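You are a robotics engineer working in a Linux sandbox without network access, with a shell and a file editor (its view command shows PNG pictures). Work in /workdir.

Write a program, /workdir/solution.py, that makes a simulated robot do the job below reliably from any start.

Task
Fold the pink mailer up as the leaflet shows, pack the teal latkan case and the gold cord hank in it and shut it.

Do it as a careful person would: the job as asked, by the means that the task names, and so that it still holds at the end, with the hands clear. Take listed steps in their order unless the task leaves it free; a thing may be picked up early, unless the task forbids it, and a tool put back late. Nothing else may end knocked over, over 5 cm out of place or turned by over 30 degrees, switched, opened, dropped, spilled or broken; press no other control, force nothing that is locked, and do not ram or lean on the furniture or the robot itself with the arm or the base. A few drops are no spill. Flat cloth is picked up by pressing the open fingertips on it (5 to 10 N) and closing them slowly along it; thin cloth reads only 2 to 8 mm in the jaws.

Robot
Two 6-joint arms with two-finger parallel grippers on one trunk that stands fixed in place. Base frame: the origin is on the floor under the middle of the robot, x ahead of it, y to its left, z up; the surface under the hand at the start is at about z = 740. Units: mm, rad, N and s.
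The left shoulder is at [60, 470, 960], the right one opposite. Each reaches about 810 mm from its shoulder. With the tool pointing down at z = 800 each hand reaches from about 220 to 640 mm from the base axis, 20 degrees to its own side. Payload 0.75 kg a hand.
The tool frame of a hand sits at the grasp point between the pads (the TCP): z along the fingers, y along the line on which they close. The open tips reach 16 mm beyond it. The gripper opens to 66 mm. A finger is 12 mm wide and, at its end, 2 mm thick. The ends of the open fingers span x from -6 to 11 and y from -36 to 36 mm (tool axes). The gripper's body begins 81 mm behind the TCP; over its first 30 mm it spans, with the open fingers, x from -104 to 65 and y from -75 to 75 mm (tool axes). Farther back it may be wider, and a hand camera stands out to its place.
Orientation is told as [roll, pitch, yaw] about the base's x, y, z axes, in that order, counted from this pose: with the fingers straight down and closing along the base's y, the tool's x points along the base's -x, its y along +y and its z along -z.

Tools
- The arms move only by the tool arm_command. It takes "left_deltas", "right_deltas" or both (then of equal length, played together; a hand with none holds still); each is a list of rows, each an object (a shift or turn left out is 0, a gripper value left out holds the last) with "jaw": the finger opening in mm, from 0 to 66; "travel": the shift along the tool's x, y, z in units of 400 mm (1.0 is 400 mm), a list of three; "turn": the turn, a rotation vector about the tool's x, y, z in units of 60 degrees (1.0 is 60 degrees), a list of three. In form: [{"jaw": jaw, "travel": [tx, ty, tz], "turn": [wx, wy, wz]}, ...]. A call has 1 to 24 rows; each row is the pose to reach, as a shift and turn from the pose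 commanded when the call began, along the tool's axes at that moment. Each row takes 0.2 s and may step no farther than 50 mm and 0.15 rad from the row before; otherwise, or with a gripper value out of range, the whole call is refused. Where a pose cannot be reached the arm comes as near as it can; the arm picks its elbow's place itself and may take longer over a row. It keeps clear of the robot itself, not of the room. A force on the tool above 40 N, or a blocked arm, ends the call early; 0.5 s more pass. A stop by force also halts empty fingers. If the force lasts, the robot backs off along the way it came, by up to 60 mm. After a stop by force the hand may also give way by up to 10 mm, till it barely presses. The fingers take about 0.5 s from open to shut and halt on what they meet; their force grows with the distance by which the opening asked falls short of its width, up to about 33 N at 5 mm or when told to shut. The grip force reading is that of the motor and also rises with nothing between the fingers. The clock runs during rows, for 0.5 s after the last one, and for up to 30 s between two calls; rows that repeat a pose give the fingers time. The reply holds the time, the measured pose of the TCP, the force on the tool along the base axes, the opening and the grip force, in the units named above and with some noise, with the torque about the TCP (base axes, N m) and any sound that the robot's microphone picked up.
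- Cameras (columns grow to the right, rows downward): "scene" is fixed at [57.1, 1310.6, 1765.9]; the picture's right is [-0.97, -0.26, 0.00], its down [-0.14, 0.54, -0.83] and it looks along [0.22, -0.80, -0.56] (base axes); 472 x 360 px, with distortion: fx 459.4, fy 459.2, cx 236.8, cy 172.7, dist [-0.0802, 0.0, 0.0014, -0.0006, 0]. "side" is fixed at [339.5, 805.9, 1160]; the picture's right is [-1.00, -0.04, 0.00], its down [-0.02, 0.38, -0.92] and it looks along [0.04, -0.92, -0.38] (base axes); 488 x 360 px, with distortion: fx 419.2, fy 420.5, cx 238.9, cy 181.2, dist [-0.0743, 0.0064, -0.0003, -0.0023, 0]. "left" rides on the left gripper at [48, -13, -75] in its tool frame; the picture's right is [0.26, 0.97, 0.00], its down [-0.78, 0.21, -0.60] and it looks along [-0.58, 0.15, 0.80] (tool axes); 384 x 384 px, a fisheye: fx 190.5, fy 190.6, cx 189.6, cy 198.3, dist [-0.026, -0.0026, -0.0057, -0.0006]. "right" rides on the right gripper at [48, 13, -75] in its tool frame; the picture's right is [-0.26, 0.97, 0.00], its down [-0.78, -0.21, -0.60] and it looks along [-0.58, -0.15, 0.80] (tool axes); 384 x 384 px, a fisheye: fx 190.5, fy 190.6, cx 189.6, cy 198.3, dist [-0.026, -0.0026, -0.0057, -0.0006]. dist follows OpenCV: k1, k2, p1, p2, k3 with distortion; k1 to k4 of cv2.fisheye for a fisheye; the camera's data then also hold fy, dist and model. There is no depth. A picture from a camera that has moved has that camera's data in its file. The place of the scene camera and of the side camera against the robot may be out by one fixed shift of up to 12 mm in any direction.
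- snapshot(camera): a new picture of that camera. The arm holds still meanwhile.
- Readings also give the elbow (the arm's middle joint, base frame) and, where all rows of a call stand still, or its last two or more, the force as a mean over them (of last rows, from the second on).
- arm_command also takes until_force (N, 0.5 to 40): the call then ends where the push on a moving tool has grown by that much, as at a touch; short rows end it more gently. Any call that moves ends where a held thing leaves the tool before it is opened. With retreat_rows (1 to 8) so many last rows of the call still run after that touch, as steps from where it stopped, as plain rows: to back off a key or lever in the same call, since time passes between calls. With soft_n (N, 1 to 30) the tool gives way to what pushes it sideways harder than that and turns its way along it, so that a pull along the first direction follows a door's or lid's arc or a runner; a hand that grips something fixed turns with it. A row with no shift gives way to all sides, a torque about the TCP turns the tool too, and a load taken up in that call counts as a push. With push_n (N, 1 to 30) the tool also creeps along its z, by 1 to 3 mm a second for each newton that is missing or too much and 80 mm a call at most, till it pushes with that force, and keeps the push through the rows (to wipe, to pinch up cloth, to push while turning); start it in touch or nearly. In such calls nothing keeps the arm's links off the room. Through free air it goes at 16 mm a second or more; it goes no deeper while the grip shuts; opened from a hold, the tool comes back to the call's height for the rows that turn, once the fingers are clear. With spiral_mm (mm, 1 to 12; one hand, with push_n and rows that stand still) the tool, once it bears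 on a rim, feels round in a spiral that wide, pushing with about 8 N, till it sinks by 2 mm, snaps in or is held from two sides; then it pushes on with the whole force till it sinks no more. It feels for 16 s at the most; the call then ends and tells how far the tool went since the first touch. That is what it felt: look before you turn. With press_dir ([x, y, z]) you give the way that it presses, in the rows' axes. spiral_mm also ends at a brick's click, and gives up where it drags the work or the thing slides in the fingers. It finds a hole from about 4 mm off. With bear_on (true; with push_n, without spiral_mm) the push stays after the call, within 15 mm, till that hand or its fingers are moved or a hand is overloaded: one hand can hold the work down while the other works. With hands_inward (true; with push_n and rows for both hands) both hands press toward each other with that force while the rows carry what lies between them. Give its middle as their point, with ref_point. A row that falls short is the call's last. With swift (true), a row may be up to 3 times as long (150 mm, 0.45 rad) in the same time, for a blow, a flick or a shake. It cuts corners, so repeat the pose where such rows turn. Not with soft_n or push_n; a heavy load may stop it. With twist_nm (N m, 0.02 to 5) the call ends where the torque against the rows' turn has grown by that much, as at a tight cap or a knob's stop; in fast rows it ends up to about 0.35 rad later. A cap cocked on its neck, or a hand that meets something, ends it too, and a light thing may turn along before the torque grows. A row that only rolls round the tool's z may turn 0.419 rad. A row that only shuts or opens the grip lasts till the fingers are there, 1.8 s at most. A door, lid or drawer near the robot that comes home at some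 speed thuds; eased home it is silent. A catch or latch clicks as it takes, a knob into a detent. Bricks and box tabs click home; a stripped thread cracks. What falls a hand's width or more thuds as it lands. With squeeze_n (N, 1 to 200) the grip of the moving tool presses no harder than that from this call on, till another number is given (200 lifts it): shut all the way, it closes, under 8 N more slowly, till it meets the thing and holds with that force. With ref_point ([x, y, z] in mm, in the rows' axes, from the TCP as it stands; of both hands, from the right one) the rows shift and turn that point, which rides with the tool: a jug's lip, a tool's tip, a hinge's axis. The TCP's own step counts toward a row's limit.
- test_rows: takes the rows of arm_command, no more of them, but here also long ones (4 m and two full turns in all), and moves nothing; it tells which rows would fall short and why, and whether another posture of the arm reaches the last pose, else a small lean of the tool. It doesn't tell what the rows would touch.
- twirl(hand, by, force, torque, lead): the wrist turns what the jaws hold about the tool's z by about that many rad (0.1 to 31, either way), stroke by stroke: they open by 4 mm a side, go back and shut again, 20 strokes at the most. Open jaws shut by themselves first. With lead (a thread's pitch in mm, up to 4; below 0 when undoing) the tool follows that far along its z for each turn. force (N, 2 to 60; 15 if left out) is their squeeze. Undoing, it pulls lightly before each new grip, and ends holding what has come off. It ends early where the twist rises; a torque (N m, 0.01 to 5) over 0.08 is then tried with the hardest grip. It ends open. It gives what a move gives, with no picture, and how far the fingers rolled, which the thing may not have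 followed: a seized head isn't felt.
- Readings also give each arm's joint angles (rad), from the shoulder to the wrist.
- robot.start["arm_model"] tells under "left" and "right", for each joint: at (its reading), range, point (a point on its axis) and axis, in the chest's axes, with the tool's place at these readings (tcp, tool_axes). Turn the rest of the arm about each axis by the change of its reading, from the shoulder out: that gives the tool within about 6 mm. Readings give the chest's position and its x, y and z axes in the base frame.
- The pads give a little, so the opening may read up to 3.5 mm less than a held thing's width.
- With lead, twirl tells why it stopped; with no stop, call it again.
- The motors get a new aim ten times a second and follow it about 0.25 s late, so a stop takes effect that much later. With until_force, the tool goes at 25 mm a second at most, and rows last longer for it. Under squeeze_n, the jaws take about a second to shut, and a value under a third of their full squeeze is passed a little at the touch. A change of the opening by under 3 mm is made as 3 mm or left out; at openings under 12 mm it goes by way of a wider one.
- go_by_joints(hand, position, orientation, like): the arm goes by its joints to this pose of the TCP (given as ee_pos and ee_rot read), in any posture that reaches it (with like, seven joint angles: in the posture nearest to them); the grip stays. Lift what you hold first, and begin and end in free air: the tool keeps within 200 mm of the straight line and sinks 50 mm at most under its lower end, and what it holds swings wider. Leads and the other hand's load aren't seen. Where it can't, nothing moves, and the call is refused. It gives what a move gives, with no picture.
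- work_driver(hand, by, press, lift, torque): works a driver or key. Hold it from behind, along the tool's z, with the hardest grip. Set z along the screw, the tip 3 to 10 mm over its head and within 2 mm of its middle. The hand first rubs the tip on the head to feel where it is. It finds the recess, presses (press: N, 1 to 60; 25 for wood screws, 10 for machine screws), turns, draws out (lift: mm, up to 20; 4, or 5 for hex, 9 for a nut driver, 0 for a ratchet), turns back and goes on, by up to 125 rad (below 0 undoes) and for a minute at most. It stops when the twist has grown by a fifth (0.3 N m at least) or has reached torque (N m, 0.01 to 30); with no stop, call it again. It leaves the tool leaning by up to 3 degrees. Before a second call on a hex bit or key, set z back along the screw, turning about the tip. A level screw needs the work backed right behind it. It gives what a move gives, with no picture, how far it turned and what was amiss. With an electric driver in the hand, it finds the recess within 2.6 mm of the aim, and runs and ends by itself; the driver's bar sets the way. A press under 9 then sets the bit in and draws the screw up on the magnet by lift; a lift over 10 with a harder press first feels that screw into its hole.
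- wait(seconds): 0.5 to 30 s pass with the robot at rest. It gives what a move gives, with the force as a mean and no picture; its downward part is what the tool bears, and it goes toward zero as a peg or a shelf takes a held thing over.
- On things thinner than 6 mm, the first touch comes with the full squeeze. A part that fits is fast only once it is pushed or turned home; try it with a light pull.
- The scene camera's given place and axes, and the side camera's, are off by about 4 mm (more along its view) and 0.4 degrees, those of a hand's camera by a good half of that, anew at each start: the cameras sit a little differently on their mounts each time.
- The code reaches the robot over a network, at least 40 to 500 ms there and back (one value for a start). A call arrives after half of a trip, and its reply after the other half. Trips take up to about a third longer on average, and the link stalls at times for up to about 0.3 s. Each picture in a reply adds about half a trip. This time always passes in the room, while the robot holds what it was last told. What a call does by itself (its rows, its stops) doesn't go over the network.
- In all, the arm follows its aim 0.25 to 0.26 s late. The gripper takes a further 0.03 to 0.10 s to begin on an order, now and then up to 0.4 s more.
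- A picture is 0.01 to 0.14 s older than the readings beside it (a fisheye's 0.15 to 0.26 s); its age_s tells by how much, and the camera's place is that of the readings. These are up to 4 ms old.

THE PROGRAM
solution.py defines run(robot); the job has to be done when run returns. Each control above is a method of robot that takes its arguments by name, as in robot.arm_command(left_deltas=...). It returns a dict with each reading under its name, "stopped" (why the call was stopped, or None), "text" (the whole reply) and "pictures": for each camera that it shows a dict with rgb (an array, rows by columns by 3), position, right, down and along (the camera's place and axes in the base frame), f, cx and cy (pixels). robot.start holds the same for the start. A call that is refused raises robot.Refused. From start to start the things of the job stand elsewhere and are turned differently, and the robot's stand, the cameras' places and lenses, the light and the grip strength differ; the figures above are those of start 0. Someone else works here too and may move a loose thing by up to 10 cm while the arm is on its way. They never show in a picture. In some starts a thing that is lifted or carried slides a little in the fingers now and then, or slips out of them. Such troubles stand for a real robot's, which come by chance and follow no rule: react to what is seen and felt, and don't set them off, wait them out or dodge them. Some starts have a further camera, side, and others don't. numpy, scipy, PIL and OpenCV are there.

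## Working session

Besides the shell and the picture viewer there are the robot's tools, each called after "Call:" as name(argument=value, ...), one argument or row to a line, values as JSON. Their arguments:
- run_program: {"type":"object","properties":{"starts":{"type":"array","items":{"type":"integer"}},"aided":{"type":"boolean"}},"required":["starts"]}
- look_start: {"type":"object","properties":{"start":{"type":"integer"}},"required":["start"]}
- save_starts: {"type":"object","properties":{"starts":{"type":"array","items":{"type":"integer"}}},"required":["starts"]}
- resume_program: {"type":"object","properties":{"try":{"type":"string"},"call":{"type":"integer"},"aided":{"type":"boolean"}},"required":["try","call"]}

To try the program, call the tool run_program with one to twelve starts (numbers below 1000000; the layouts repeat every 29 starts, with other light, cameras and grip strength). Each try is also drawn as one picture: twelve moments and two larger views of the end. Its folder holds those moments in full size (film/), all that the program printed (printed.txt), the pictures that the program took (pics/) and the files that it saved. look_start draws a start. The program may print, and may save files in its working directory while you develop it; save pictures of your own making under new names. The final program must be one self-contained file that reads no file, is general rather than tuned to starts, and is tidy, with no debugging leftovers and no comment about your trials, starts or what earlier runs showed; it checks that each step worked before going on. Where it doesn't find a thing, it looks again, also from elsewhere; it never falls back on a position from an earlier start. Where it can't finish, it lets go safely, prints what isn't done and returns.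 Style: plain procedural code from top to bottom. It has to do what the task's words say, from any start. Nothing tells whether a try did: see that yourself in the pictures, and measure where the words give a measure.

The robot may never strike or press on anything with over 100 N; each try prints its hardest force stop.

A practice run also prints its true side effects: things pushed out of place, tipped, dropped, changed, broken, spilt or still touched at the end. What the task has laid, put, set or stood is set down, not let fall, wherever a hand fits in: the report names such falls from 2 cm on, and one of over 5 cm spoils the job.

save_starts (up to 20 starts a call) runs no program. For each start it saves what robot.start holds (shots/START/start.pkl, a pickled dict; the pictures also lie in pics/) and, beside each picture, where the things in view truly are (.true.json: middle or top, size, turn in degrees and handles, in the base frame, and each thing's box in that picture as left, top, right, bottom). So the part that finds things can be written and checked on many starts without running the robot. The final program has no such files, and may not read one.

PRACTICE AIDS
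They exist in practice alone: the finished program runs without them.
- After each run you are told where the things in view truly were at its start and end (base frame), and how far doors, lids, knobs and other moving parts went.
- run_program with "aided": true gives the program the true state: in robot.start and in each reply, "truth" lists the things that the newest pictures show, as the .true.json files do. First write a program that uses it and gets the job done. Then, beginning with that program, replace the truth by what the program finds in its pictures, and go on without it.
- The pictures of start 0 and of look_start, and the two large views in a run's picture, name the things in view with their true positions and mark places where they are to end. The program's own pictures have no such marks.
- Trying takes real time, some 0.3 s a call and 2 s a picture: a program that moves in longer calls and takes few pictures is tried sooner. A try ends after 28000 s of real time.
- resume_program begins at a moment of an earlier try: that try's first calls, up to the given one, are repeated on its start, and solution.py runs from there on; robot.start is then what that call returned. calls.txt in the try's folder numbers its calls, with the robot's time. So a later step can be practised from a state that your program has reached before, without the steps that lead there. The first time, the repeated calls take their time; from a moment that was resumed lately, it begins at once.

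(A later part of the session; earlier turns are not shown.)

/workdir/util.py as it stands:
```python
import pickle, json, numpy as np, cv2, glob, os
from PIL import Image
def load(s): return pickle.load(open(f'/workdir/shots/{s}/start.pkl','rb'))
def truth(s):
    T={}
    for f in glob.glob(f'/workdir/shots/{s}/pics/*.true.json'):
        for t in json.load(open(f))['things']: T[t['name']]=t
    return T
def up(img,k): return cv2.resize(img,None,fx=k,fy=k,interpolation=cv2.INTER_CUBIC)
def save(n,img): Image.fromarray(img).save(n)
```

View /workdir/v/s0_side.png

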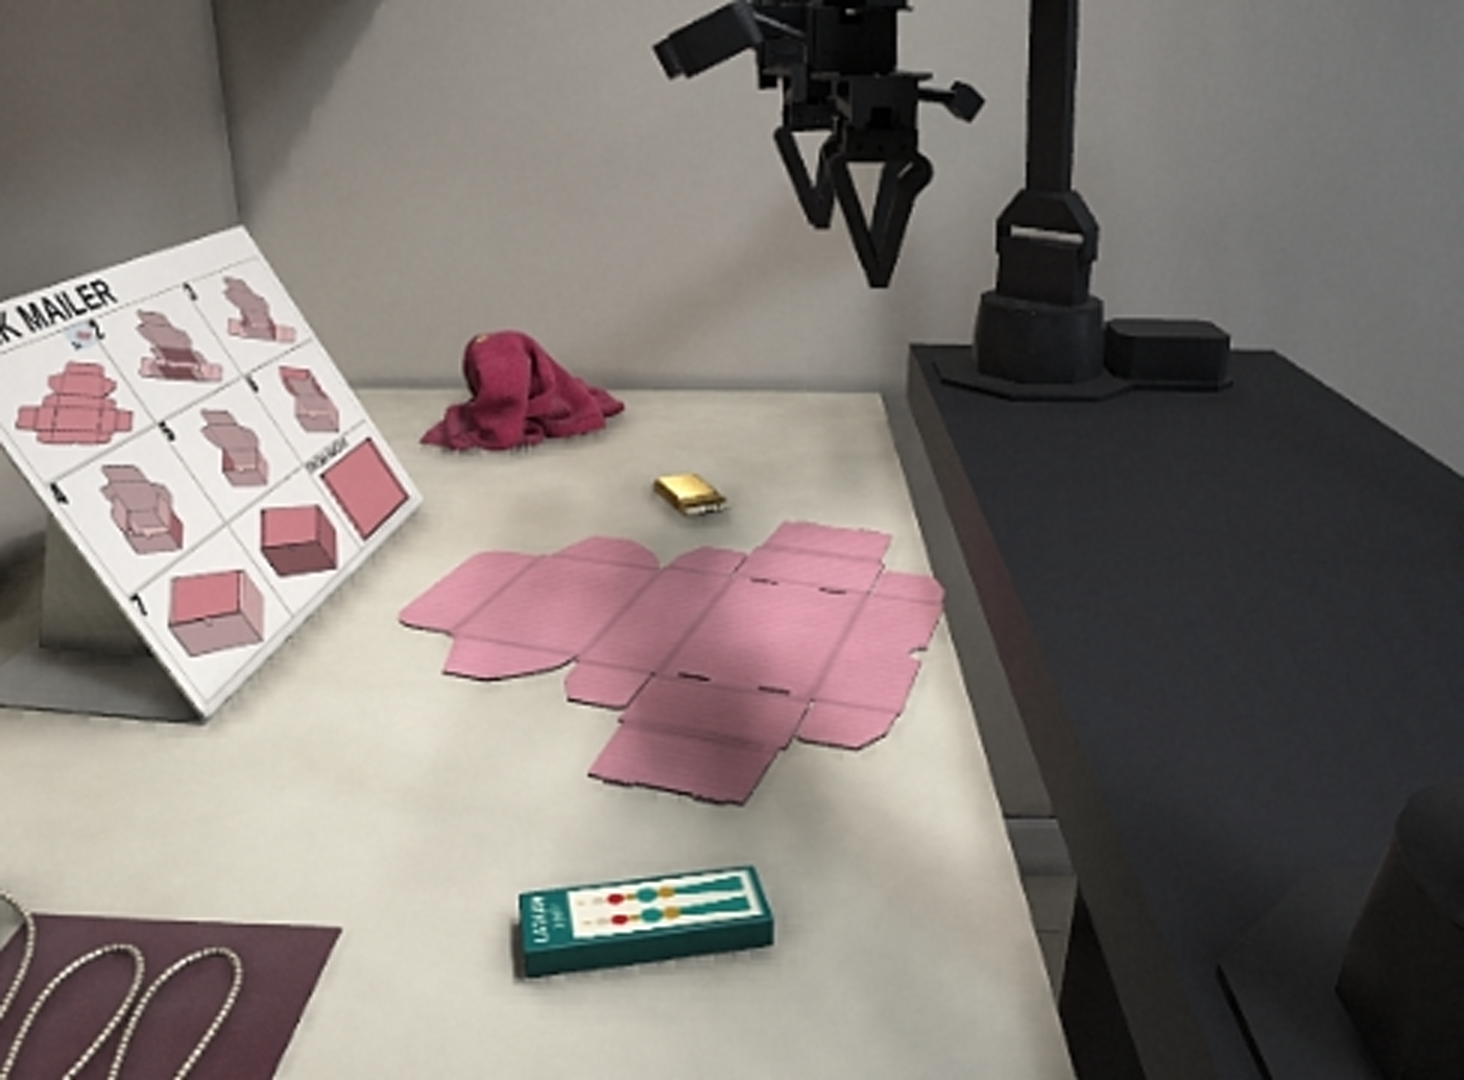

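View /workdir/v/s0_right.png

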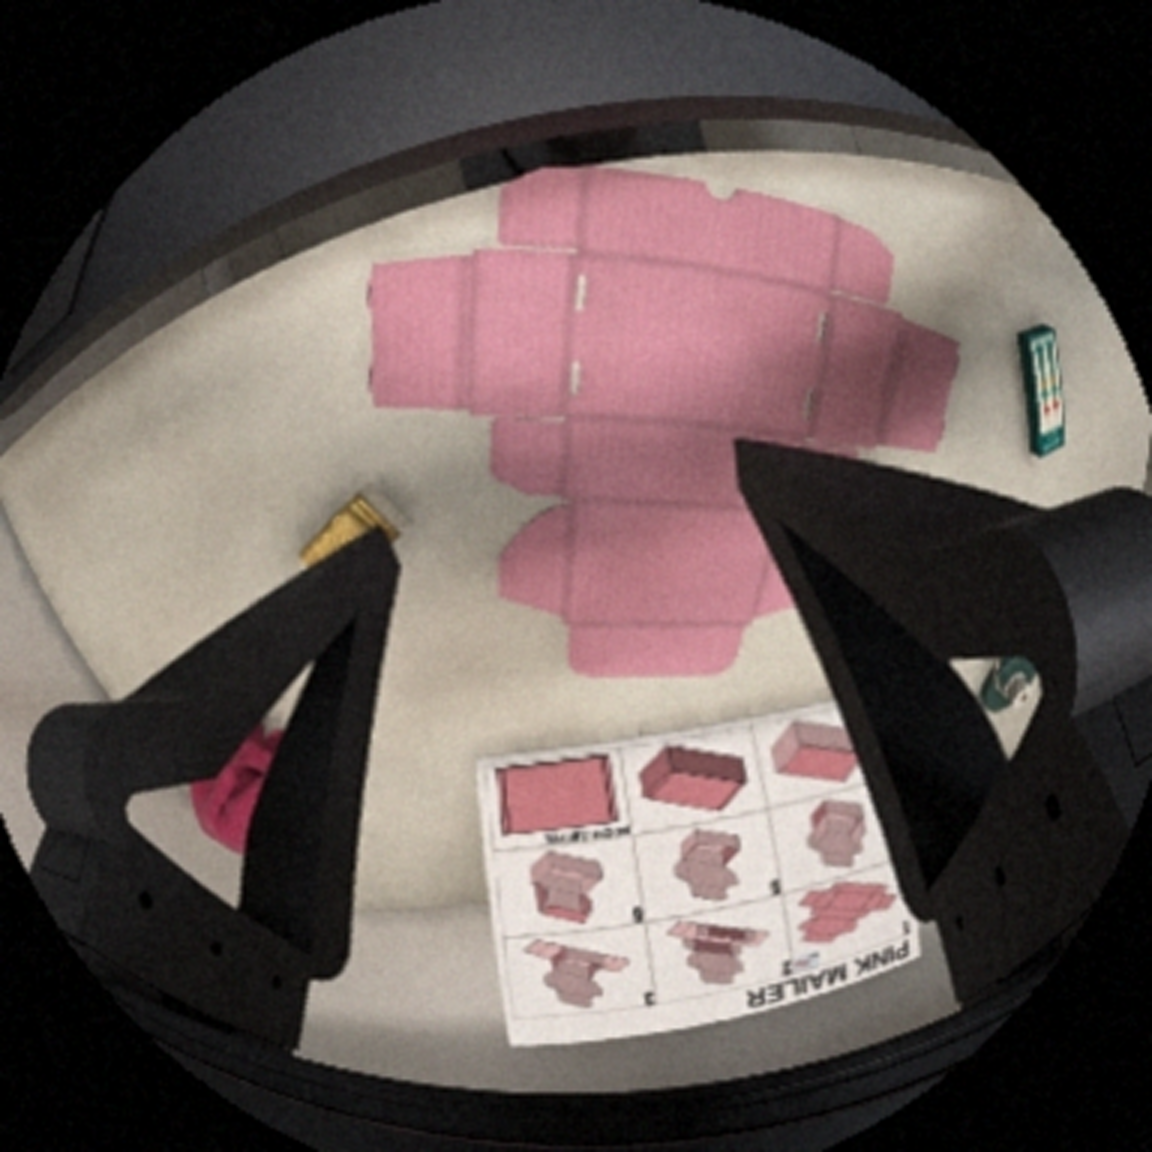

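View /workdir/v/s0_scene.png

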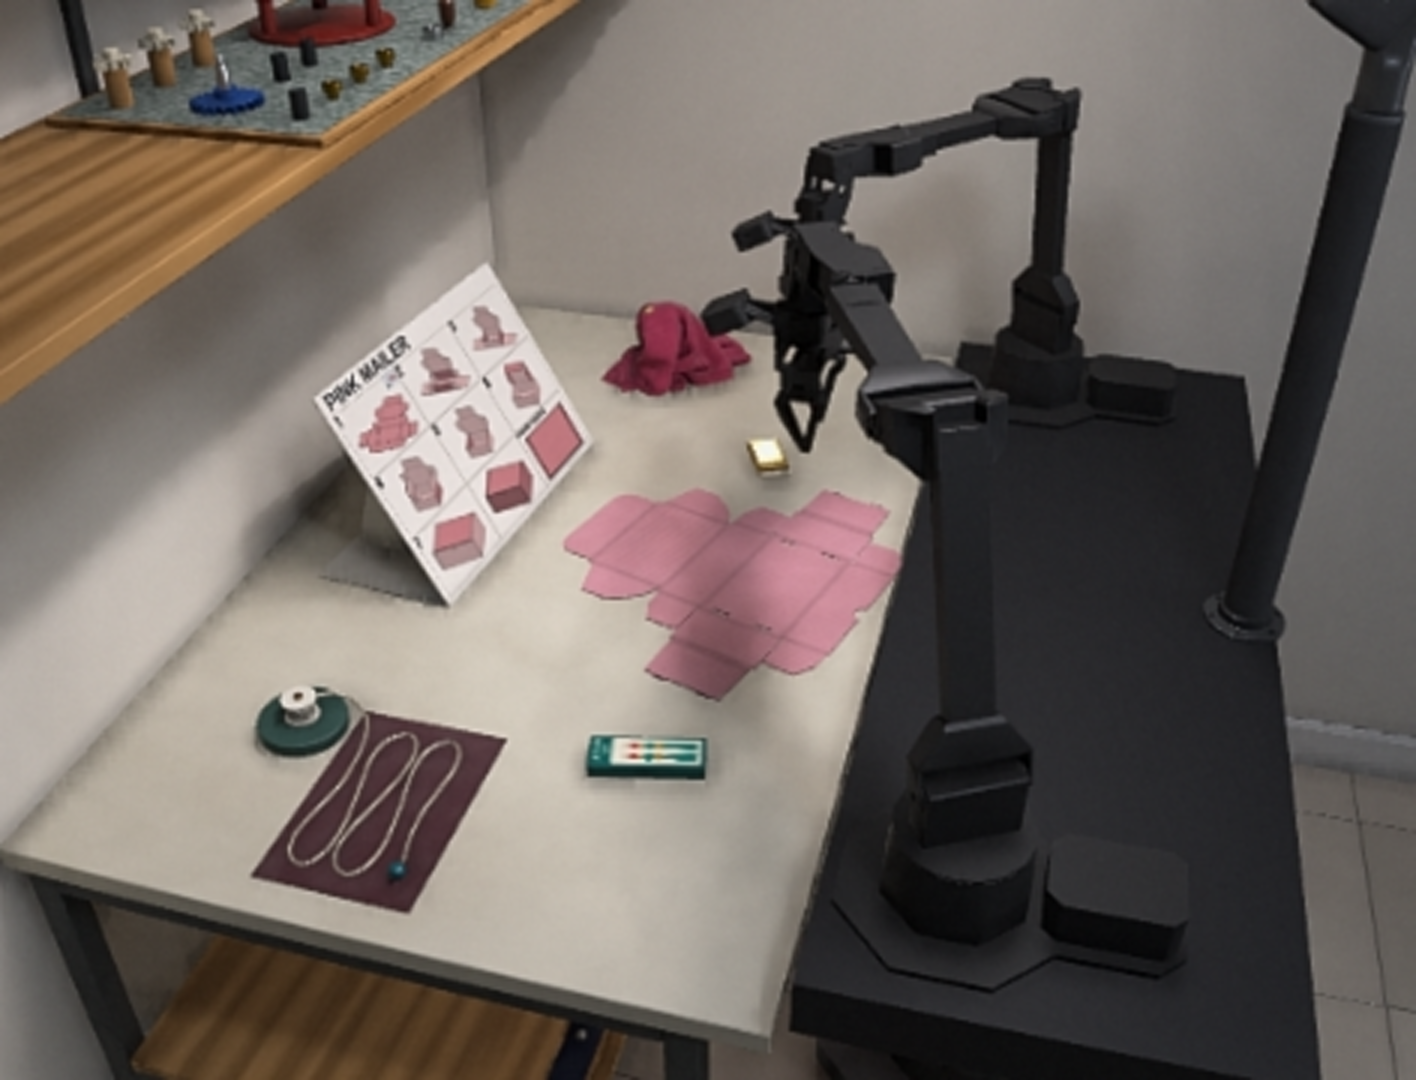

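```bash
cd /workdir; cat > parts.py <<'E'
from util import *
from collections import defaultdict
acc=defaultdict(list)
for s in range(29):
    T=truth(s); m=T['pink mailer']
    c=np.array(m['centre']); 
    fw=T.get('pink mailer front wall'); bw=T.get('pink mailer back wall')
    a=np.radians(m['yaw']+90)
    u=np.array([np.cos(a),np.sin(a),0]); v=np.array([-np.sin(a),np.cos(a),0])
    R=np.array([u,v,[0,0,1]])
    for n,t in T.items():
        if n.startswith('pink mailer '):
            for k in ('centre','pivot','top'):
                if k in t: acc[(n,k)].append(R@(np.array(t[k])-c))
            if 'axis' in t: acc[(n,'axis')].append(R@np.array(t['axis']))
            if 'handles' in t: acc[(n,'h')].append(R@(np.array(t['handles'][0])-c))
            if 'shut_open' in t: acc[(n,'so')].append(t['shut_open']+[t['now']])
for k in sorted(acc): print(k,len(acc[k]),np.round(np.mean(acc[k],0),1),np.round(np.std(acc[k],0),1))
E
python3 parts.py
python3 -c "
from util import *
ims=[load(s)['pictures']['scene']['rgb'] for s in range(1,13)]
for i in ims: print(i.shape)
ims=[cv2.resize(i,(472,360)) for i in ims]
save('v/m.png',np.vstack([np.hstack(ims[i*4:i*4+4]) for i in range(3)]))
"
```

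```text
('pink mailer back wall', 'axis') 27 [-0. -1.  0.] [0. 0. 0.]
('pink mailer back wall', 'centre') 27 [88.2  0.   0. ] [0.4 0.5 0. ]
('pink mailer back wall', 'pivot') 27 [56.6 -0.   0. ] [0.5 0.5 0. ]
('pink mailer back wall', 'so') 27 [90.  0.  0.] [0. 0. 0.]
('pink mailer front wall', 'axis') 19 [-0.  1.  0.] [0. 0. 0.]
('pink mailer front wall', 'centre') 19 [-87.5  -0.    0. ] [0.4 0.7 0. ]
('pink mailer front wall', 'pivot') 19 [-56.4  -0.    0. ] [0.4 0.6 0. ]
('pink mailer front wall', 'so') 19 [90.  0.  0.] [0. 0. 0.]
('pink mailer inside', 'top') 29 [4.1 0.  2. ] [0.3 0.4 0. ]
('pink mailer left back ear', 'axis') 21 [ 1. -0.  0.] [0. 0. 0.]
('pink mailer left back ear', 'centre') 21 [ 86.9 114.8   0. ] [0.6 0.6 0. ]
('pink mailer left back ear', 'h') 21 [ 83.  134.3   0. ] [0.6 0.5 0. ]
('pink mailer left back ear', 'pivot') 21 [88.8 89.9  0. ] [0.5 0.6 0. ]
('pink mailer left back ear', 'so') 21 [90.  0.  0.] [0. 0. 0.]
('pink mailer left front ear', 'axis') 17 [ 1. -0.  0.] [0. 0. 0.]
('pink mailer left front ear', 'centre') 17 [-86.4 115.    0. ] [0.8 0.7 0. ]
('pink mailer left front ear', 'h') 17 [-82.4 134.4   0. ] [0.9 0.6 0. ]
('pink mailer left front ear', 'pivot') 17 [-88.5  90.    0. ] [0.8 0.6 0. ]
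('pink mailer left front ear', 'so') 17 [90.  0.  0.] [0. 0. 0.]
('pink mailer left inner wall', 'axis') 25 [ 1. -0.  0.] [0. 0. 0.]
('pink mailer left inner wall', 'centre') 25 [1.000e-01 1.943e+02 0.000e+00] [1.1 0.4 0. ]
('pink mailer left inner wall', 'h') 25 [  0.  217.6   0. ] [1.4 0.3 0. ]
('pink mailer left inner wall', 'pivot') 25 [1.000e-01 1.632e+02 0.000e+00] [1.  0.4 0. ]
('pink mailer left inner wall', 'so') 25 [90.  0.  0.] [0. 0. 0.]
('pink mailer left lid wing', 'axis') 14 [1. 0. 0.] [0. 0. 0.]
('pink mailer left lid wing', 'centre') 14 [174.9 105.3   0. ] [0.6 1.  0. ]
('pink mailer left lid wing', 'h') 14 [186.3 127.9   0. ] [0.7 1.  0. ]
('pink mailer left lid wing', 'pivot') 14 [172.8  82.    0. ] [0.5 1.  0. ]
('pink mailer left lid wing', 'so') 14 [90.  0.  0.] [0. 0. 0.]
('pink mailer left outer wall', 'axis') 25 [ 1. -0.  0.] [0. 0. 0.]
('pink mailer left outer wall', 'centre') 25 [1.00e-01 1.25e+02 0.00e+00] [0.8 0.4 0. ]
('pink mailer left outer wall', 'pivot') 25 [ 0.1 93.4  0. ] [0.7 0.4 0. ]
('pink mailer left outer wall', 'so') 25 [90.  0.  0.] [0. 0. 0.]
('pink mailer left wall top', 'axis') 26 [ 1. -0.  0.] [0. 0. 0.]
('pink mailer left wall top', 'centre') 26 [  0.  159.9   0. ] [0.9 0.4 0. ]
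('pink mailer left wall top', 'pivot') 26 [1.000e-01 1.564e+02 0.000e+00] [0.8 0.4 0. ]
('pink mailer left wall top', 'so') 26 [90.  0.  0.] [0. 0. 0.]
('pink mailer lid', 'axis') 18 [-0. -1.  0.] [0. 0. 0.]
('pink mailer lid', 'centre') 18 [ 1.745e+02 -1.000e-01  0.000e+00] [0.4 1.  0. ]
('pink mailer lid', 'pivot') 18 [119.4  -0.    0. ] [0.5 0.7 0. ]
('pink mailer lid', 'so') 18 [90.  0.  0.] [0. 0. 0.]
('pink mailer right back ear', 'axis') 26 [-1. -0.  0.] [0. 0. 0.]
('pink mailer right back ear', 'centre') 26 [  86.8 -114.9    0. ] [0.6 0.6 0. ]
('pink mailer right back ear', 'h') 26 [  82.9 -134.3    0. ] [0.9 0.5 0. ]
('pink mailer right back ear', 'pivot') 26 [ 88.9 -89.8   0. ] [0.6 0.6 0. ]
('pink mailer right back ear', 'so') 26 [90.  0.  0.] [0. 0. 0.]
('pink mailer right front ear', 'axis') 20 [-1. -0.  0.] [0. 0. 0.]
('pink mailer right front ear', 'centre') 20 [ -86.4 -115.     0. ] [0.7 0.7 0. ]
('pink mailer right front ear', 'h') 20 [ -82.7 -134.3    0. ] [0.8 0.6 0. ]
('pink mailer right front ear', 'pivot') 20 [-88.6 -89.9   0. ] [0.6 0.8 0. ]
('pink mailer right front ear', 'so') 20 [90.  0.  0.] [0. 0. 0.]
('pink mailer right inner wall', 'axis') 28 [-1.  0.  0.] [0. 0. 0.]
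('pink mailer right inner wall', 'centre') 28 [   0.  -194.2    0. ] [1.  0.3 0. ]
('pink mailer right inner wall', 'h') 28 [ 1.000e-01 -2.174e+02  0.000e+00] [1.2 0.4 0. ]
('pink mailer right inner wall', 'pivot') 28 [ 1.000e-01 -1.631e+02  0.000e+00] [1.  0.4 0. ]
('pink mailer right inner wall', 'so') 28 [90.  0.  0.] [0. 0. 0.]
('pink mailer right lid wing', 'axis') 19 [-1.  0.  0.] [0. 0. 0.]
('pink mailer right lid wing', 'centre') 19 [ 174.8 -105.3    0. ] [0.6 0.9 0. ]
('pink mailer right lid wing', 'h') 19 [ 186.3 -128.     0. ] [0.7 0.9 0. ]
('pink mailer right lid wing', 'pivot') 19 [172.8 -82.1   0. ] [0.5 0.9 0. ]
('pink mailer right lid wing', 'so') 19 [90.  0.  0.] [0. 0. 0.]
('pink mailer right outer wall', 'axis') 27 [-1.  0.  0.] [0. 0. 0.]
('pink mailer right outer wall', 'centre') 27 [   0. -125.    0.] [0.8 0.3 0. ]
('pink mailer right outer wall', 'pivot') 27 [ -0.  -93.2   0. ] [0.6 0.4 0. ]
('pink mailer right outer wall', 'so') 27 [90.  0.  0.] [0. 0. 0.]
('pink mailer right wall top', 'axis') 28 [-1.  0.  0.] [0. 0. 0.]
('pink mailer right wall top', 'centre') 28 [ 1.000e-01 -1.597e+02  0.000e+00] [1.  0.4 0. ]
('pink mailer right wall top', 'pivot') 28 [ 1.000e-01 -1.563e+02  0.000e+00] [0.9 0.4 0. ]
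('pink mailer right wall top', 'so') 28 [90.  0.  0.] [0. 0. 0.]
('pink mailer tuck flap', 'axis') 7 [-0. -1.  0.] [0. 0. 0.]
('pink mailer tuck flap', 'centre') 7 [257.5  -0.7   0. ] [0.3 0.7 0. ]
('pink mailer tuck flap', 'h') 7 [277.5  -0.6   0. ] [0.2 0.6 0. ]
('pink mailer tuck flap', 'pivot') 7 [229.   -0.6   0. ] [0.4 0.8 0. ]
('pink mailer tuck flap', 'so') 7 [90.  0.  0.] [0. 0. 0.]
(360, 472, 3)
(360, 472, 3)
(360, 472, 3)
(360, 472, 3)
(360, 472, 3)
(360, 472, 3)
(360, 472, 3)
(360, 472, 3)
(360, 472, 3)
(360, 472, 3)
(360, 472, 3)
(360, 472, 3)
```

View /workdir/v/m.png

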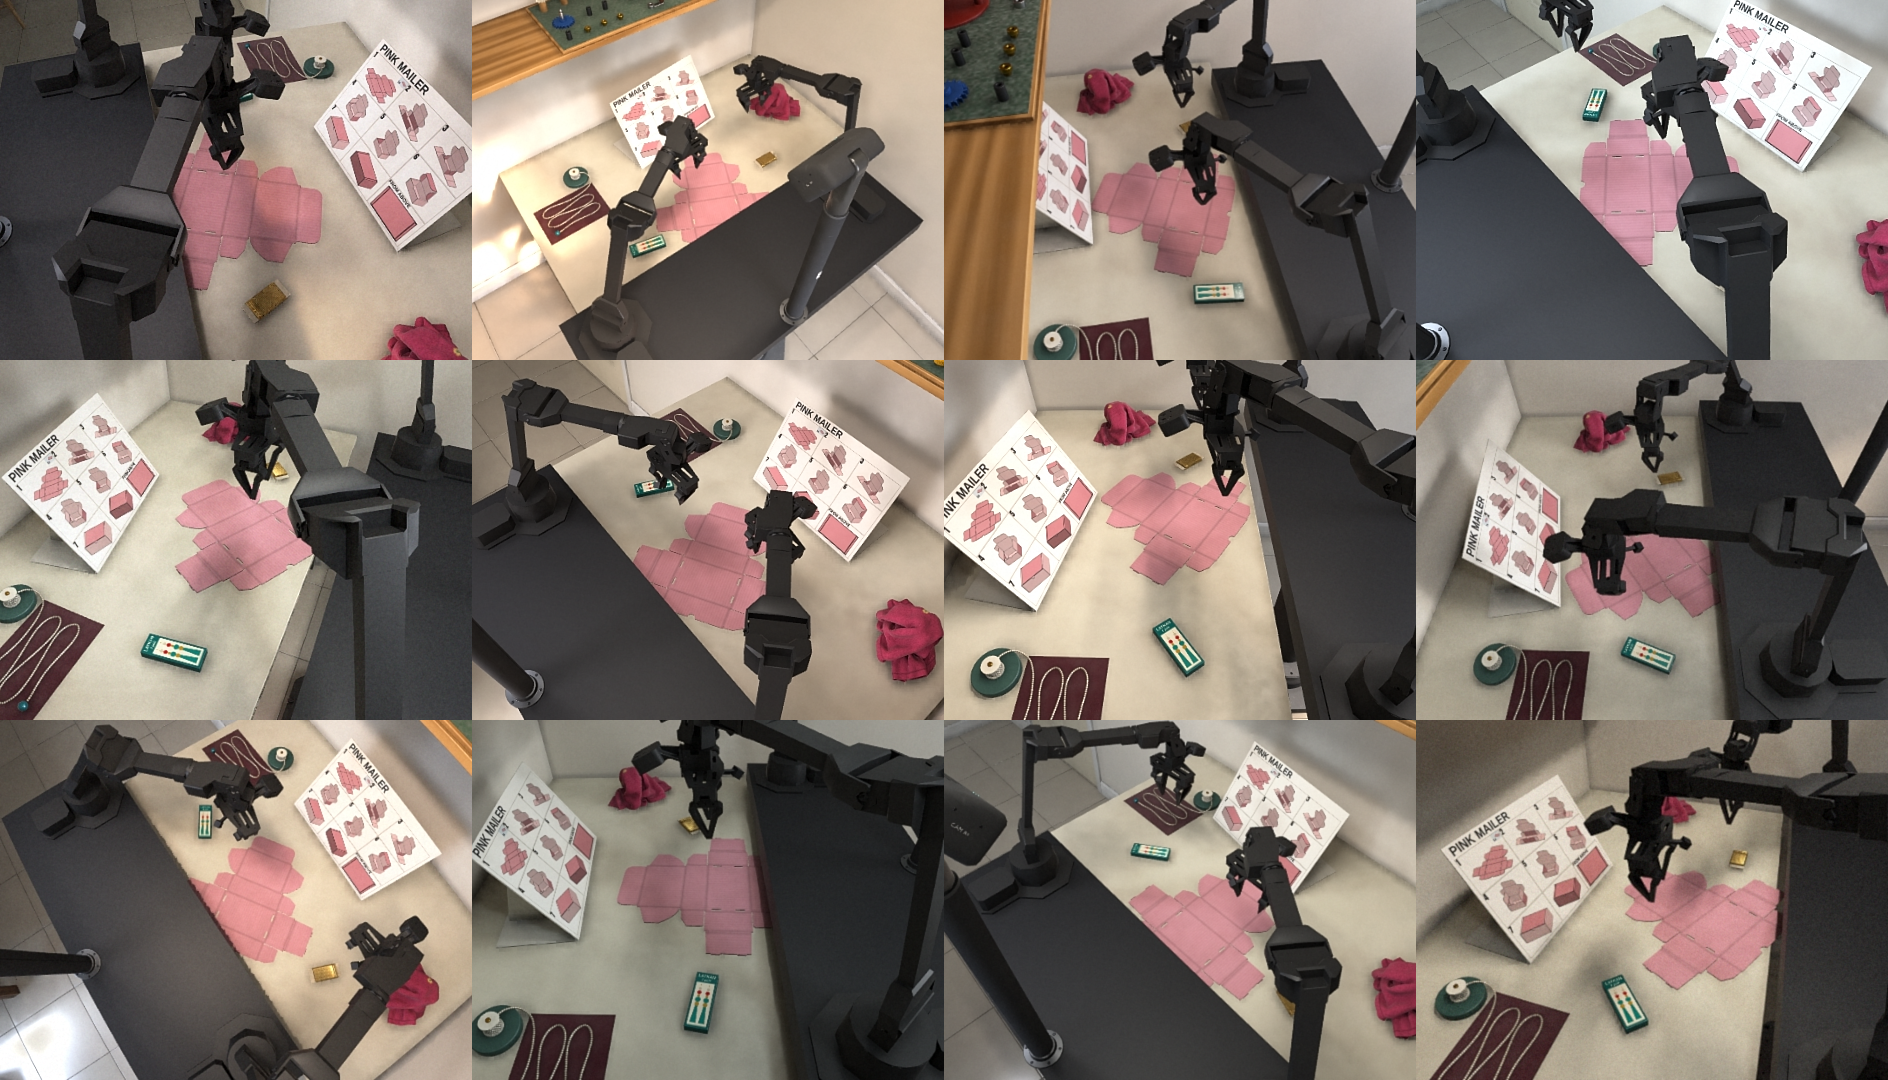

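```bash
cd /workdir; cat >> util.py <<'E'

def project(cam, P):
    P=np.asarray(P,float); d=P-np.asarray(cam['position'])
    x=d@np.asarray(cam['right']); y=d@np.asarray(cam['down']); z=d@np.asarray(cam['along'])
    k=cam['dist']
    if cam['model']=='fisheye':
        r=np.hypot(x,y)+1e-9; th=np.arctan2(r,z); t2=th*th
        s=th*(1+t2*(k[0]+t2*(k[1]+t2*(k[2]+t2*k[3]))))/r
        s=np.where(th>1.35,1e3,s)
        a,b=x*s,y*s
    else:
        z=np.maximum(z,1e-3); a,b=x/z,y/z; r2=np.minimum(a*a+b*b,1.5); g=1+r2*(k[0]+r2*(k[1]+r2*k[4]))
        a,b=a*g+2*k[2]*a*b+k[3]*(r2+2*a*a), b*g+k[2]*(r2+2*b*b)+2*k[3]*a*b
    return np.stack([cam['f']*a+cam['cx'],cam['fy']*b+cam['cy']],-1)
def rays(cam,px):
    px=np.asarray(px,float).reshape(-1,1,2)
    K=np.array([[cam['f'],0,cam['cx']],[0,cam['fy'],cam['cy']],[0,0,1]])
    if cam['model']=='fisheye': n=cv2.fisheye.undistortPoints(px,K,np.asarray(cam['dist'],float))
    else: n=cv2.undistortPoints(px,K,np.asarray(cam['dist'],float))
    n=n.reshape(-1,2)
    d=n[:,:1]*np.asarray(cam['right'])+n[:,1:]*np.asarray(cam['down'])+np.asarray(cam['along'])
    return d/np.linalg.norm(d,axis=1,keepdims=True)
def onplane(cam,px,z):
    d=rays(cam,px); o=np.asarray(cam['position']); return o+d*((z-o[2])/d[:,2:])
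def ortho(cam,o,ex,ey,w,h):
    X,Y=np.meshgrid(np.arange(w),np.arange(h))
    P=np.asarray(o)+X[...,None]*np.asarray(ex)+Y[...,None]*np.asarray(ey)
    p=project(cam,P).astype(np.float32)
    return cv2.remap(cam['rgb'],p[...,0],p[...,1],cv2.INTER_CUBIC)
def loadpic(path):
    c=json.load(open(path[:-4]+'.json')); c['rgb']=np.array(Image.open(path).convert('RGB')); return c
E
python3 -c "
from util import *
d=load(0)
c=d['pictures']['side']
print(onplane(c,np.array([[205,720],[422,497],[883,393],[1060,1000]])/3-1/3,740))
c=d['pictures']['scene']
print(onplane(c,np.array([[448,603],[593,443],[770,1036],[3,848]])/3-1/3,740))
print(onplane(c,np.array([[790,998],[958,343]])/3-1/3,833))
ims=[]
for s in range(12):
    d=load(s)
    im=ortho(d['pictures']['side'],[900,600,740],[0,-2.5,0],[-2.5,0,0],480,330)
    ims.append(im)
    print(s,d['pictures']['side']['position'],d['pictures']['scene']['position'],d['left_ee_pos'],d['right_ee_pos'])
save('v/m.png',np.vstack([np.hstack(ims[i*4:i*4+4]) for i in range(3)]))
"
```

```text
[[ 706.26092305  104.67638927  740.        ]
 [ 670.57460608 -320.85326245  740.        ]
 [ 194.46970745 -711.9051936   740.        ]
 [ 196.18904535  342.67228803  740.        ]]
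[[ 718.13970643   96.94967965  740.        ]
 [ 672.03645229 -312.87461131  740.        ]
 [ 197.21520707  594.17957465  740.        ]
 [ 987.29860813  591.0653506   740.        ]]
[[ 177.08772301  620.09656607  833.        ]
 [ 182.30339328 -589.03372309  833.        ]]
0 [ 339.5  805.9 1160. ] [  57.1 1310.6 1765.9] [281.0, 73.4, 1051.0] [313.1, -166.0, 1041.4]
1 [ 487.7  880.4 1080.7] [ 197.6 -509.9 1550.8] [319.5, 151.2, 1017.1] [282.4, -62.7, 1033.2]
2 [ 554.7  702.4 1247.4] [-465.3  531.7 2179.4] [287.2, 43.7, 1065.8] [445.0, -366.5, 990.0]
3 [-260.4  520.4 1109.4] [ 498.8  742.  1801.4] [348.7, 59.9, 974.9] [357.8, -216.2, 1041.8]
4 [ 257.2  910.3 1179.8] [ -25.5 -389.4 1537. ] [336.2, 288.6, 1062.1] [351.9, -37.0, 989.7]
5 [ 701.1  799.8 1064.9] [ 160.7  616.3 1440.9] [346.1, 74.9, 1037.6] [477.4, -354.5, 991.9]
6 [ 700.5  796.  1222.7] [ -82.  -507.3 1873.2] [327.9, 134.2, 1006.6] [392.6, -143.4, 977.7]
7 [ 158.9 1204.5 1101.2] [ 407.4  700.2 1475.8] [328.7, 132.7, 1045.2] [363.0, -207.6, 1024.0]
8 [ 180.9  170.  1811.6] [ 333.9  726.8 1576.1] [429.2, 334.5, 973.3] [353.4, -18.9, 989.9]
9 [ 684.7  671.5 1121.8] [ 162.7 -239.1 1748. ] [351.8, 42.0, 1024.7] [420.7, -403.8, 1012.5]
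10 [ 201.6 -181.8 1742.4] [ 330.   718.6 1401.5] [323.2, 145.9, 1055.0] [326.5, -136.8, 1039.2]
11 [ 314.1 1233.4 1173.3] [-227.  -474.6 1834. ] [459.1, 322.5, 989.6] [342.7, -88.9, 993.2]
```

View /workdir/v/m.png

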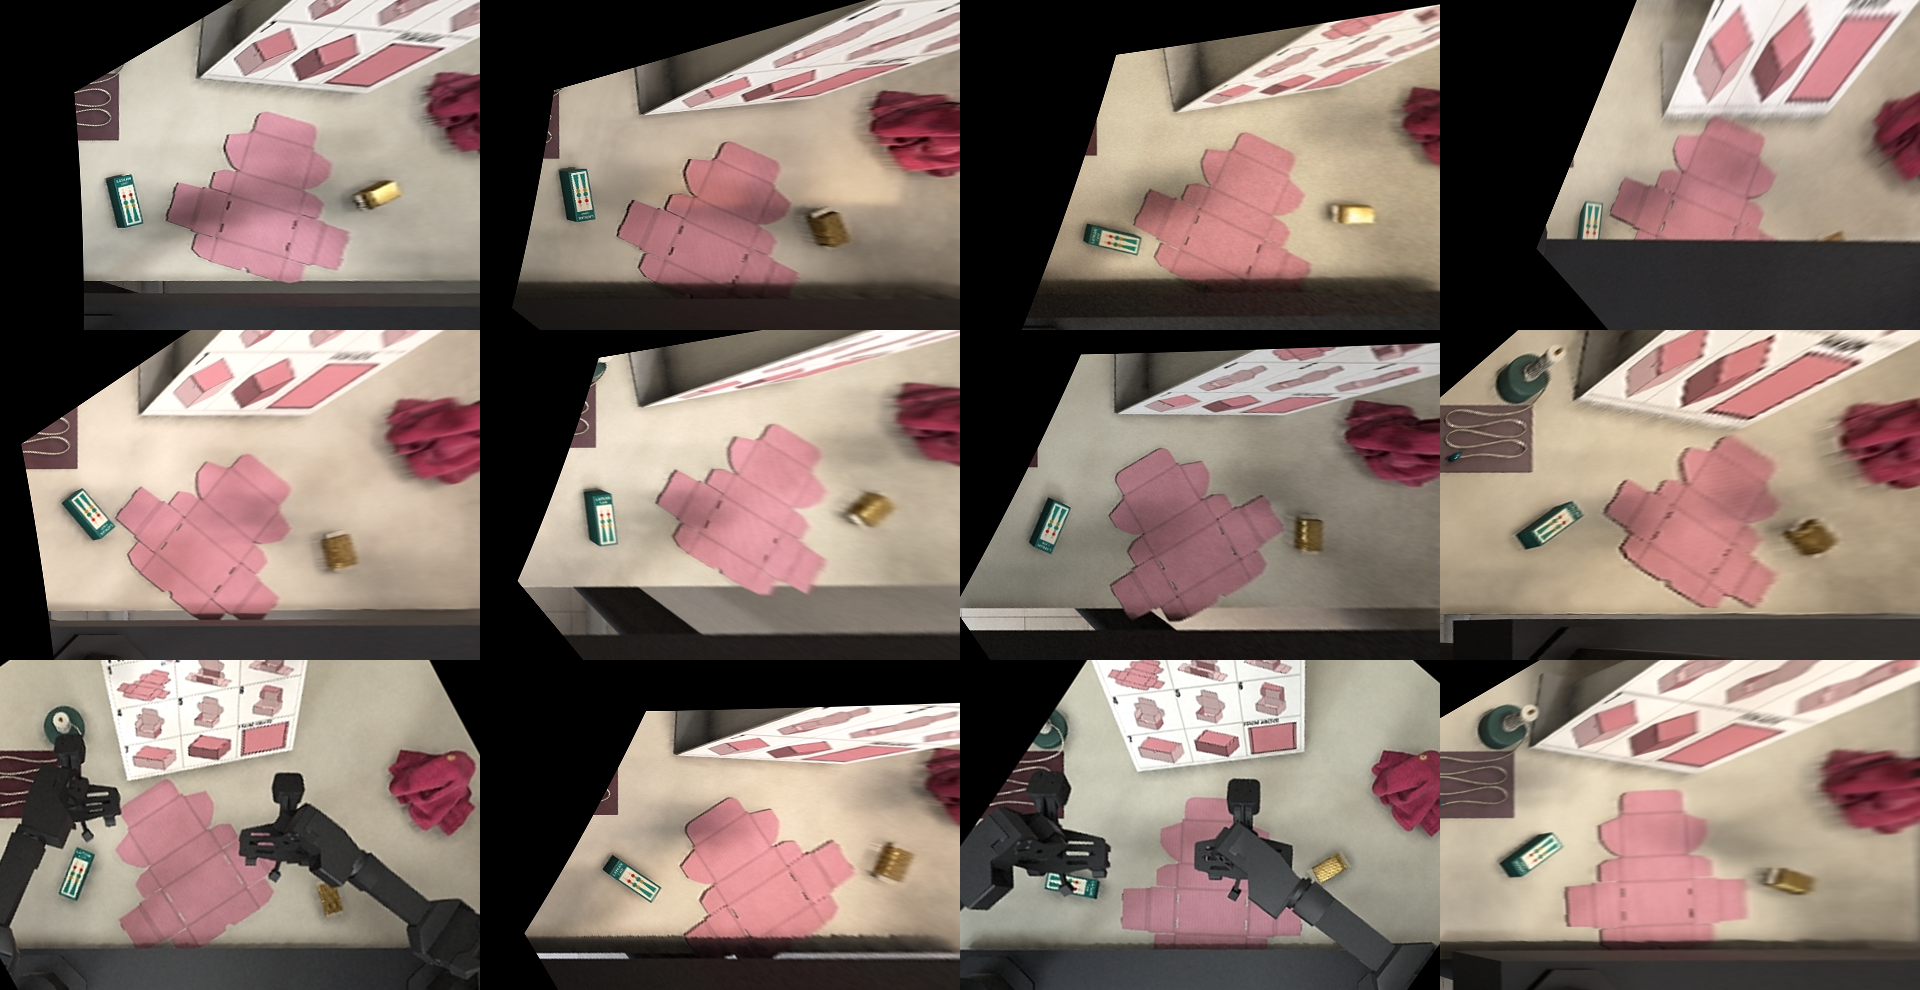

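```bash
cd /workdir
cat > solution.py <<'E'
import numpy as np, os
from scipy.spatial.transform import Rotation as Rot
R0=np.diag([-1.,1,-1])
def pose(r,h): return np.array(r[h+'_ee_pos']), Rot.from_euler('xyz',r[h+'_ee_rot']).as_matrix()@R0
def run(robot):
    print(os.getcwd(), os.listdir('.'), os.path.exists('/workdir/util.py'), [a for a in dir(robot) if a[0]!='_'])
    cmd={h:pose(robot.start,h) for h in ('left','right')}
    def go(h,p,e,jaw=None,**kw):
        p=np.array(p,float); R=Rot.from_euler('xyz',np.radians(e)).as_matrix()@R0
        p0,Ra=cmd[h]; d=Ra.T@(p-p0); w=Rot.from_matrix(Ra.T@R).as_rotvec()
        n=int(max(np.linalg.norm(d)/30,np.linalg.norm(w)/0.1))+1
        rows=[dict(travel=list(d*(i+1)/n/400),turn=list(w*(i+1)/n/(np.pi/3))) for i in range(n)]
        if jaw is not None: rows[0]['jaw']=jaw
        r=robot.arm_command(**{h+'_deltas':rows},**kw); cmd[h]=(p,R)
        print('GO',h,p,e,'->',r[h+'_ee_pos'],np.degrees(r[h+'_ee_rot']).round(1),r[h+'_force'],r['stopped'],r['t'],list(r['pictures']))
        return r
    r=go('left',[350,300,1000],[0,0,0]); print(r['text'])
    for p in ([560,-100,1000],[620,-200,960],[620,-100,960],[620,0,960],[580,-50,870],[580,-200,870]):
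        go('right',p,[0,-15,0]); r=robot.snapshot(camera='right'); print(r.keys() if p[0]==560 else '')
    go('right',[400,-50,900],[0,20,0]); robot.snapshot(camera='right');robot.snapshot(camera='side')
    go('right',[420,-330+100,800],[0,0,0],jaw=0); robot.snapshot(camera='right');robot.snapshot(camera='side')
    go('right',[560,-330,790],[0,0,0]);
    r=go('right',[560,-330,730],[0,0,0],until_force=5); print(r['text']); robot.snapshot(camera='side')
    r=robot.wait(seconds=1); print(r['text'])
    r=robot.arm_command(right_deltas=[dict(travel=[0,0,-20/400])]); print(r['text'])
E
```

```text
(no output)
```

Call:
run_program(
  starts=[0],
  aided=true,
)

```text
start 0: the program ran to its end; ended at 26 s after 24 calls; force stops 0; side effects: none; picture: runs/003_start0/film.png
truly, at the start (base frame, mm): pink mailer middle [335.0, -50.0, 741.0], turned -106.0 degrees; teal latkan case middle [398.0, 295.0, 749.0], turned -76.0 degrees; pink mailer inside top [339.0, -51.0, 743.0], turned -106.0 degrees; gold cord hank middle [413.0, -335.0, 748.0], turned -154.0 degrees; pink mailer right outer wall middle [300.0, -170.0, 741.0], turned to -0.0 degrees (shut 90.0, open 0.0); pink mailer right wall top middle [290.0, -203.0, 741.0], turned to 0.0 degrees (shut 90.0, open 0.0); pink mailer left front ear middle [285.0, 85.0, 741.0], turned to -0.0 degrees (shut 90.0, open 0.0); pink mailer right inner wall middle [281.0, -236.0, 741.0], turned to 0.0 degrees (shut 90.0, open 0.0); pink mailer right back ear middle [386.0, -185.0, 741.0], turned to 0.0 degrees (shut 90.0, open 0.0); pink mailer right front ear middle [220.0, -136.0, 741.0], turned to -0.0 degrees (shut 90.0, open 0.0); pink mailer left outer wall middle [371.0, 70.0, 741.0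], turned to -0.0 degrees (shut 90.0, open 0.0); pink mailer front wall middle [251.0, -25.0, 741.0], turned to 0.0 degrees (shut 90.0, open 0.0); pink mailer left wall top middle [380.0, 103.0, 741.0], turned to 0.0 degrees (shut 90.0, open 0.0); pink mailer left inner wall middle [390.0, 136.0, 741.0], turned to 0.0 degrees (shut 90.0, open 0.0); pink mailer back wall middle [420.0, -75.0, 741.0], turned to -0.0 degrees (shut 90.0, open 0.0); pink mailer right lid wing middle [474.0, -200.0, 741.0], turned to 0.0 degrees (shut 90.0, open 0.0)
truly, at the end (base frame, mm): pink mailer middle [335.0, -50.0, 741.0], turned -106.0 degrees; teal latkan case middle [398.0, 295.0, 749.0], turned -76.0 degrees; pink mailer inside top [339.0, -51.0, 743.0], turned -106.0 degrees; gold cord hank middle [413.0, -335.0, 748.0], turned -154.0 degrees; pink kurti middle [624.0, -573.0, 772.0], its own corners (two of the hem, then the upper outer ends) [[620.0, -494.0, 741.0], [628.0, -566.0, 741.0], [526.0, -622.0, 741.0], [701.0, -518.0, 741.0]], the middle of its top edge [601.0, -657.0, 745.0], 20% lying open; pink mailer right lid wing middle [474.0, -200.0, 741.0], turned to 0.0 degrees (shut 90.0, open 0.0); pink mailer left inner wall middle [390.0, 136.0, 741.0], turned to 0.0 degrees (shut 90.0, open 0.0); pink mailer right back ear middle [386.0, -185.0, 741.0], turned to 0.0 degrees (shut 90.0, open 0.0); pink mailer left wall top middle [380.0, 103.0, 741.0], turned to 0.0 degrees (shut 90.0, open 0.0); pink mailer right inner wall middle [281.0, -236.0, 741.0], turned to 0.0 degrees (shut 90.0, open 0.0); pink mailer left front ear middle [285.0, 85.0, 741.0], turned to -0.0 degrees (shut 90.0, open 0.0); pink mailer left outer wall middle [371.0, 70.0, 741.0], turned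 to -0.0 degrees (shut 90.0, open 0.0); pink mailer right wall top middle [290.0, -203.0, 741.0], turned to 0.0 degrees (shut 90.0, open 0.0); pink mailer tuck flap middle [582.0, -122.0, 741.0], turned to -0.0 degrees (shut 90.0, open 0.0); pink mailer right outer wall middle [300.0, -170.0, 741.0], turned to -0.0 degrees (shut 90.0, open 0.0); pink mailer left back ear middle [451.0, 36.0, 741.0], turned to 0.0 degrees (shut 90.0, open 0.0)
truly, parts that move: pink mailer right outer wall turns from 90 (shut) to 0 (open) degrees: -0 at the start, -0 to -0 on the way, -0 at the end; pink mailer right wall top turns from 90 (shut) to 0 (open) degrees: 0 at the start, 0 to 0 on the way, 0 at the end; pink mailer left front ear turns from 90 (shut) to 0 (open) degrees: -0 at the start, -0 to -0 on the way, -0 at the end; pink mailer right inner wall turns from 90 (shut) to 0 (open) degrees: 0 at the start, 0 to 0 on the way, 0 at the end; pink mailer right back ear turns from 90 (shut) to 0 (open) degrees: 0 at the start, 0 to 0 on the way, 0 at the end; pink mailer right front ear turns from 90 (shut) to 0 (open) degrees: -0 at the start, -0 to -0 on the way, -0 at the end; pink mailer left outer wall turns from 90 (shut) to 0 (open) degrees: -0 at the start, -0 to -0 on the way, -0 at the end; pink mailer front wall turns from 90 (shut) to 0 (open) degrees: 0 at the start, 0 to 0 on the way, 0 at the end
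ch as was asked; the commanded pose now lies on the row's line, as far along as the tool got 23.1 []
t: 23.1
left_ee_pos: [349.5, 299.6, 996.3]
left_ee_rot: [-0.005, 0.01, 0.003]
left_force: [-0.7, 0.8, -1.3]
left_moment: [-0.03, -0.11, -0.04]
left_grip_width: 65.9
left_finger_force: 0.0
left_joint angles: [0.525, -0.049, 0.0, 1.843, 0.01, 1.354, 0.527]
left_elbow: [99.0, 446.9, 1263.0]
right_ee_pos: [515.7, -479.6, 755.9]
right_ee_rot: [0.018, 0.04, 0.004]
right_force: [-0.3, 0.1, 1.4]
right_moment: [-0.01, -0.12, 0.03]
right_grip_width: 0.0
right_finger_force: 25.7
right_joint angles: [-0.028, 0.695, 0.0, 1.592, 0.019, 0.897, -0.044]
right_elbow: [298.0, -476.9, 1151.9]
right joints allow a turn about the tool's z of: [2.967, -2.967]
chest position: [0.1, 0.1, 960.0]
chest axes: [[1.0, 0.0, 0.0], [0.0, 1.0, 0.0], [0.0, 0.0, 1.0]]
stopped in row 3 (right hand): the force on the tool changed by as much as was asked; the commanded pose now lies on the row's line, as far along as the tool got
t: 25.0
left_ee_pos: [349.8, 299.4, 996.4]
left_ee_rot: [-0.005, 0.01, 0.003]
left_force: [-0.4, 1.0, -0.7]
left_mean force: [-1.07, 0.33, -0.59]
left_moment: [-0.04, -0.1, -0.02]
left_grip_width: 65.9
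left_finger_force: 0.1
left_joint angles: [0.525, -0.049, 0.0, 1.843, 0.01, 1.354, 0.527]
left_elbow: [99.0, 446.9, 1263.0]
right_ee_pos: [515.5, -479.6, 756.0]
right_ee_rot: [0.018, 0.042, 0.003]
right_force: [-2.1, 0.2, -0.6]
right_mean force: [-1.44, 0.32, -0.05]
right_moment: [0.0, -0.08, 0.0]
right_grip_width: 0.0
right_finger_force: 26.0
right_joint angles: [-0.028, 0.695, 0.0, 1.592, 0.019, 0.899, -0.044]
right_elbow: [298.0, -476.9, 1151.9]
chest position: [0.1, 0.1, 960.0]
chest axes: [[1.0, 0.0, 0.0], [0.0, 1.0, 0.0], [0.0, 0.0, 1.0]]
t: 25.8
left_ee_pos: [349.8, 299.4, 996.5]
left_ee_rot: [-0.005, 0.01, 0.003]
left_force: [-0.9, 0.6, -0.3]
left_moment: [-0.05, -0.04, -0.02]
left_grip_width: 65.9
left_finger_force: 0.0
left_joint angles: [0.525, -0.049, 0.0, 1.843, 0.01, 1.354, 0.527]
left_elbow: [99.0, 446.9, 1263.0]
right_ee_pos: [510.0, -479.2, 764.2]
right_ee_rot: [0.019, 0.07, 0.005]
right_force: [0.8, 0.3, -2.6]
right_moment: [0.0, -0.11, 0.02]
right_grip_width: 0.0
right_finger_force: 25.8
right_joint angles: [-0.028, 0.677, 0.0, 1.592, 0.021, 0.944, -0.045]
right_elbow: [294.0, -475.9, 1155.9]
right joints allow a turn about the tool's z of: [2.967, -2.967]
chest position: [0.1, 0.1, 960.0]
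chest axes: [[1.0, 0.0, 0.0], [0.0, 1.0, 0.0], [0.0, 0.0, 1.0]]
```

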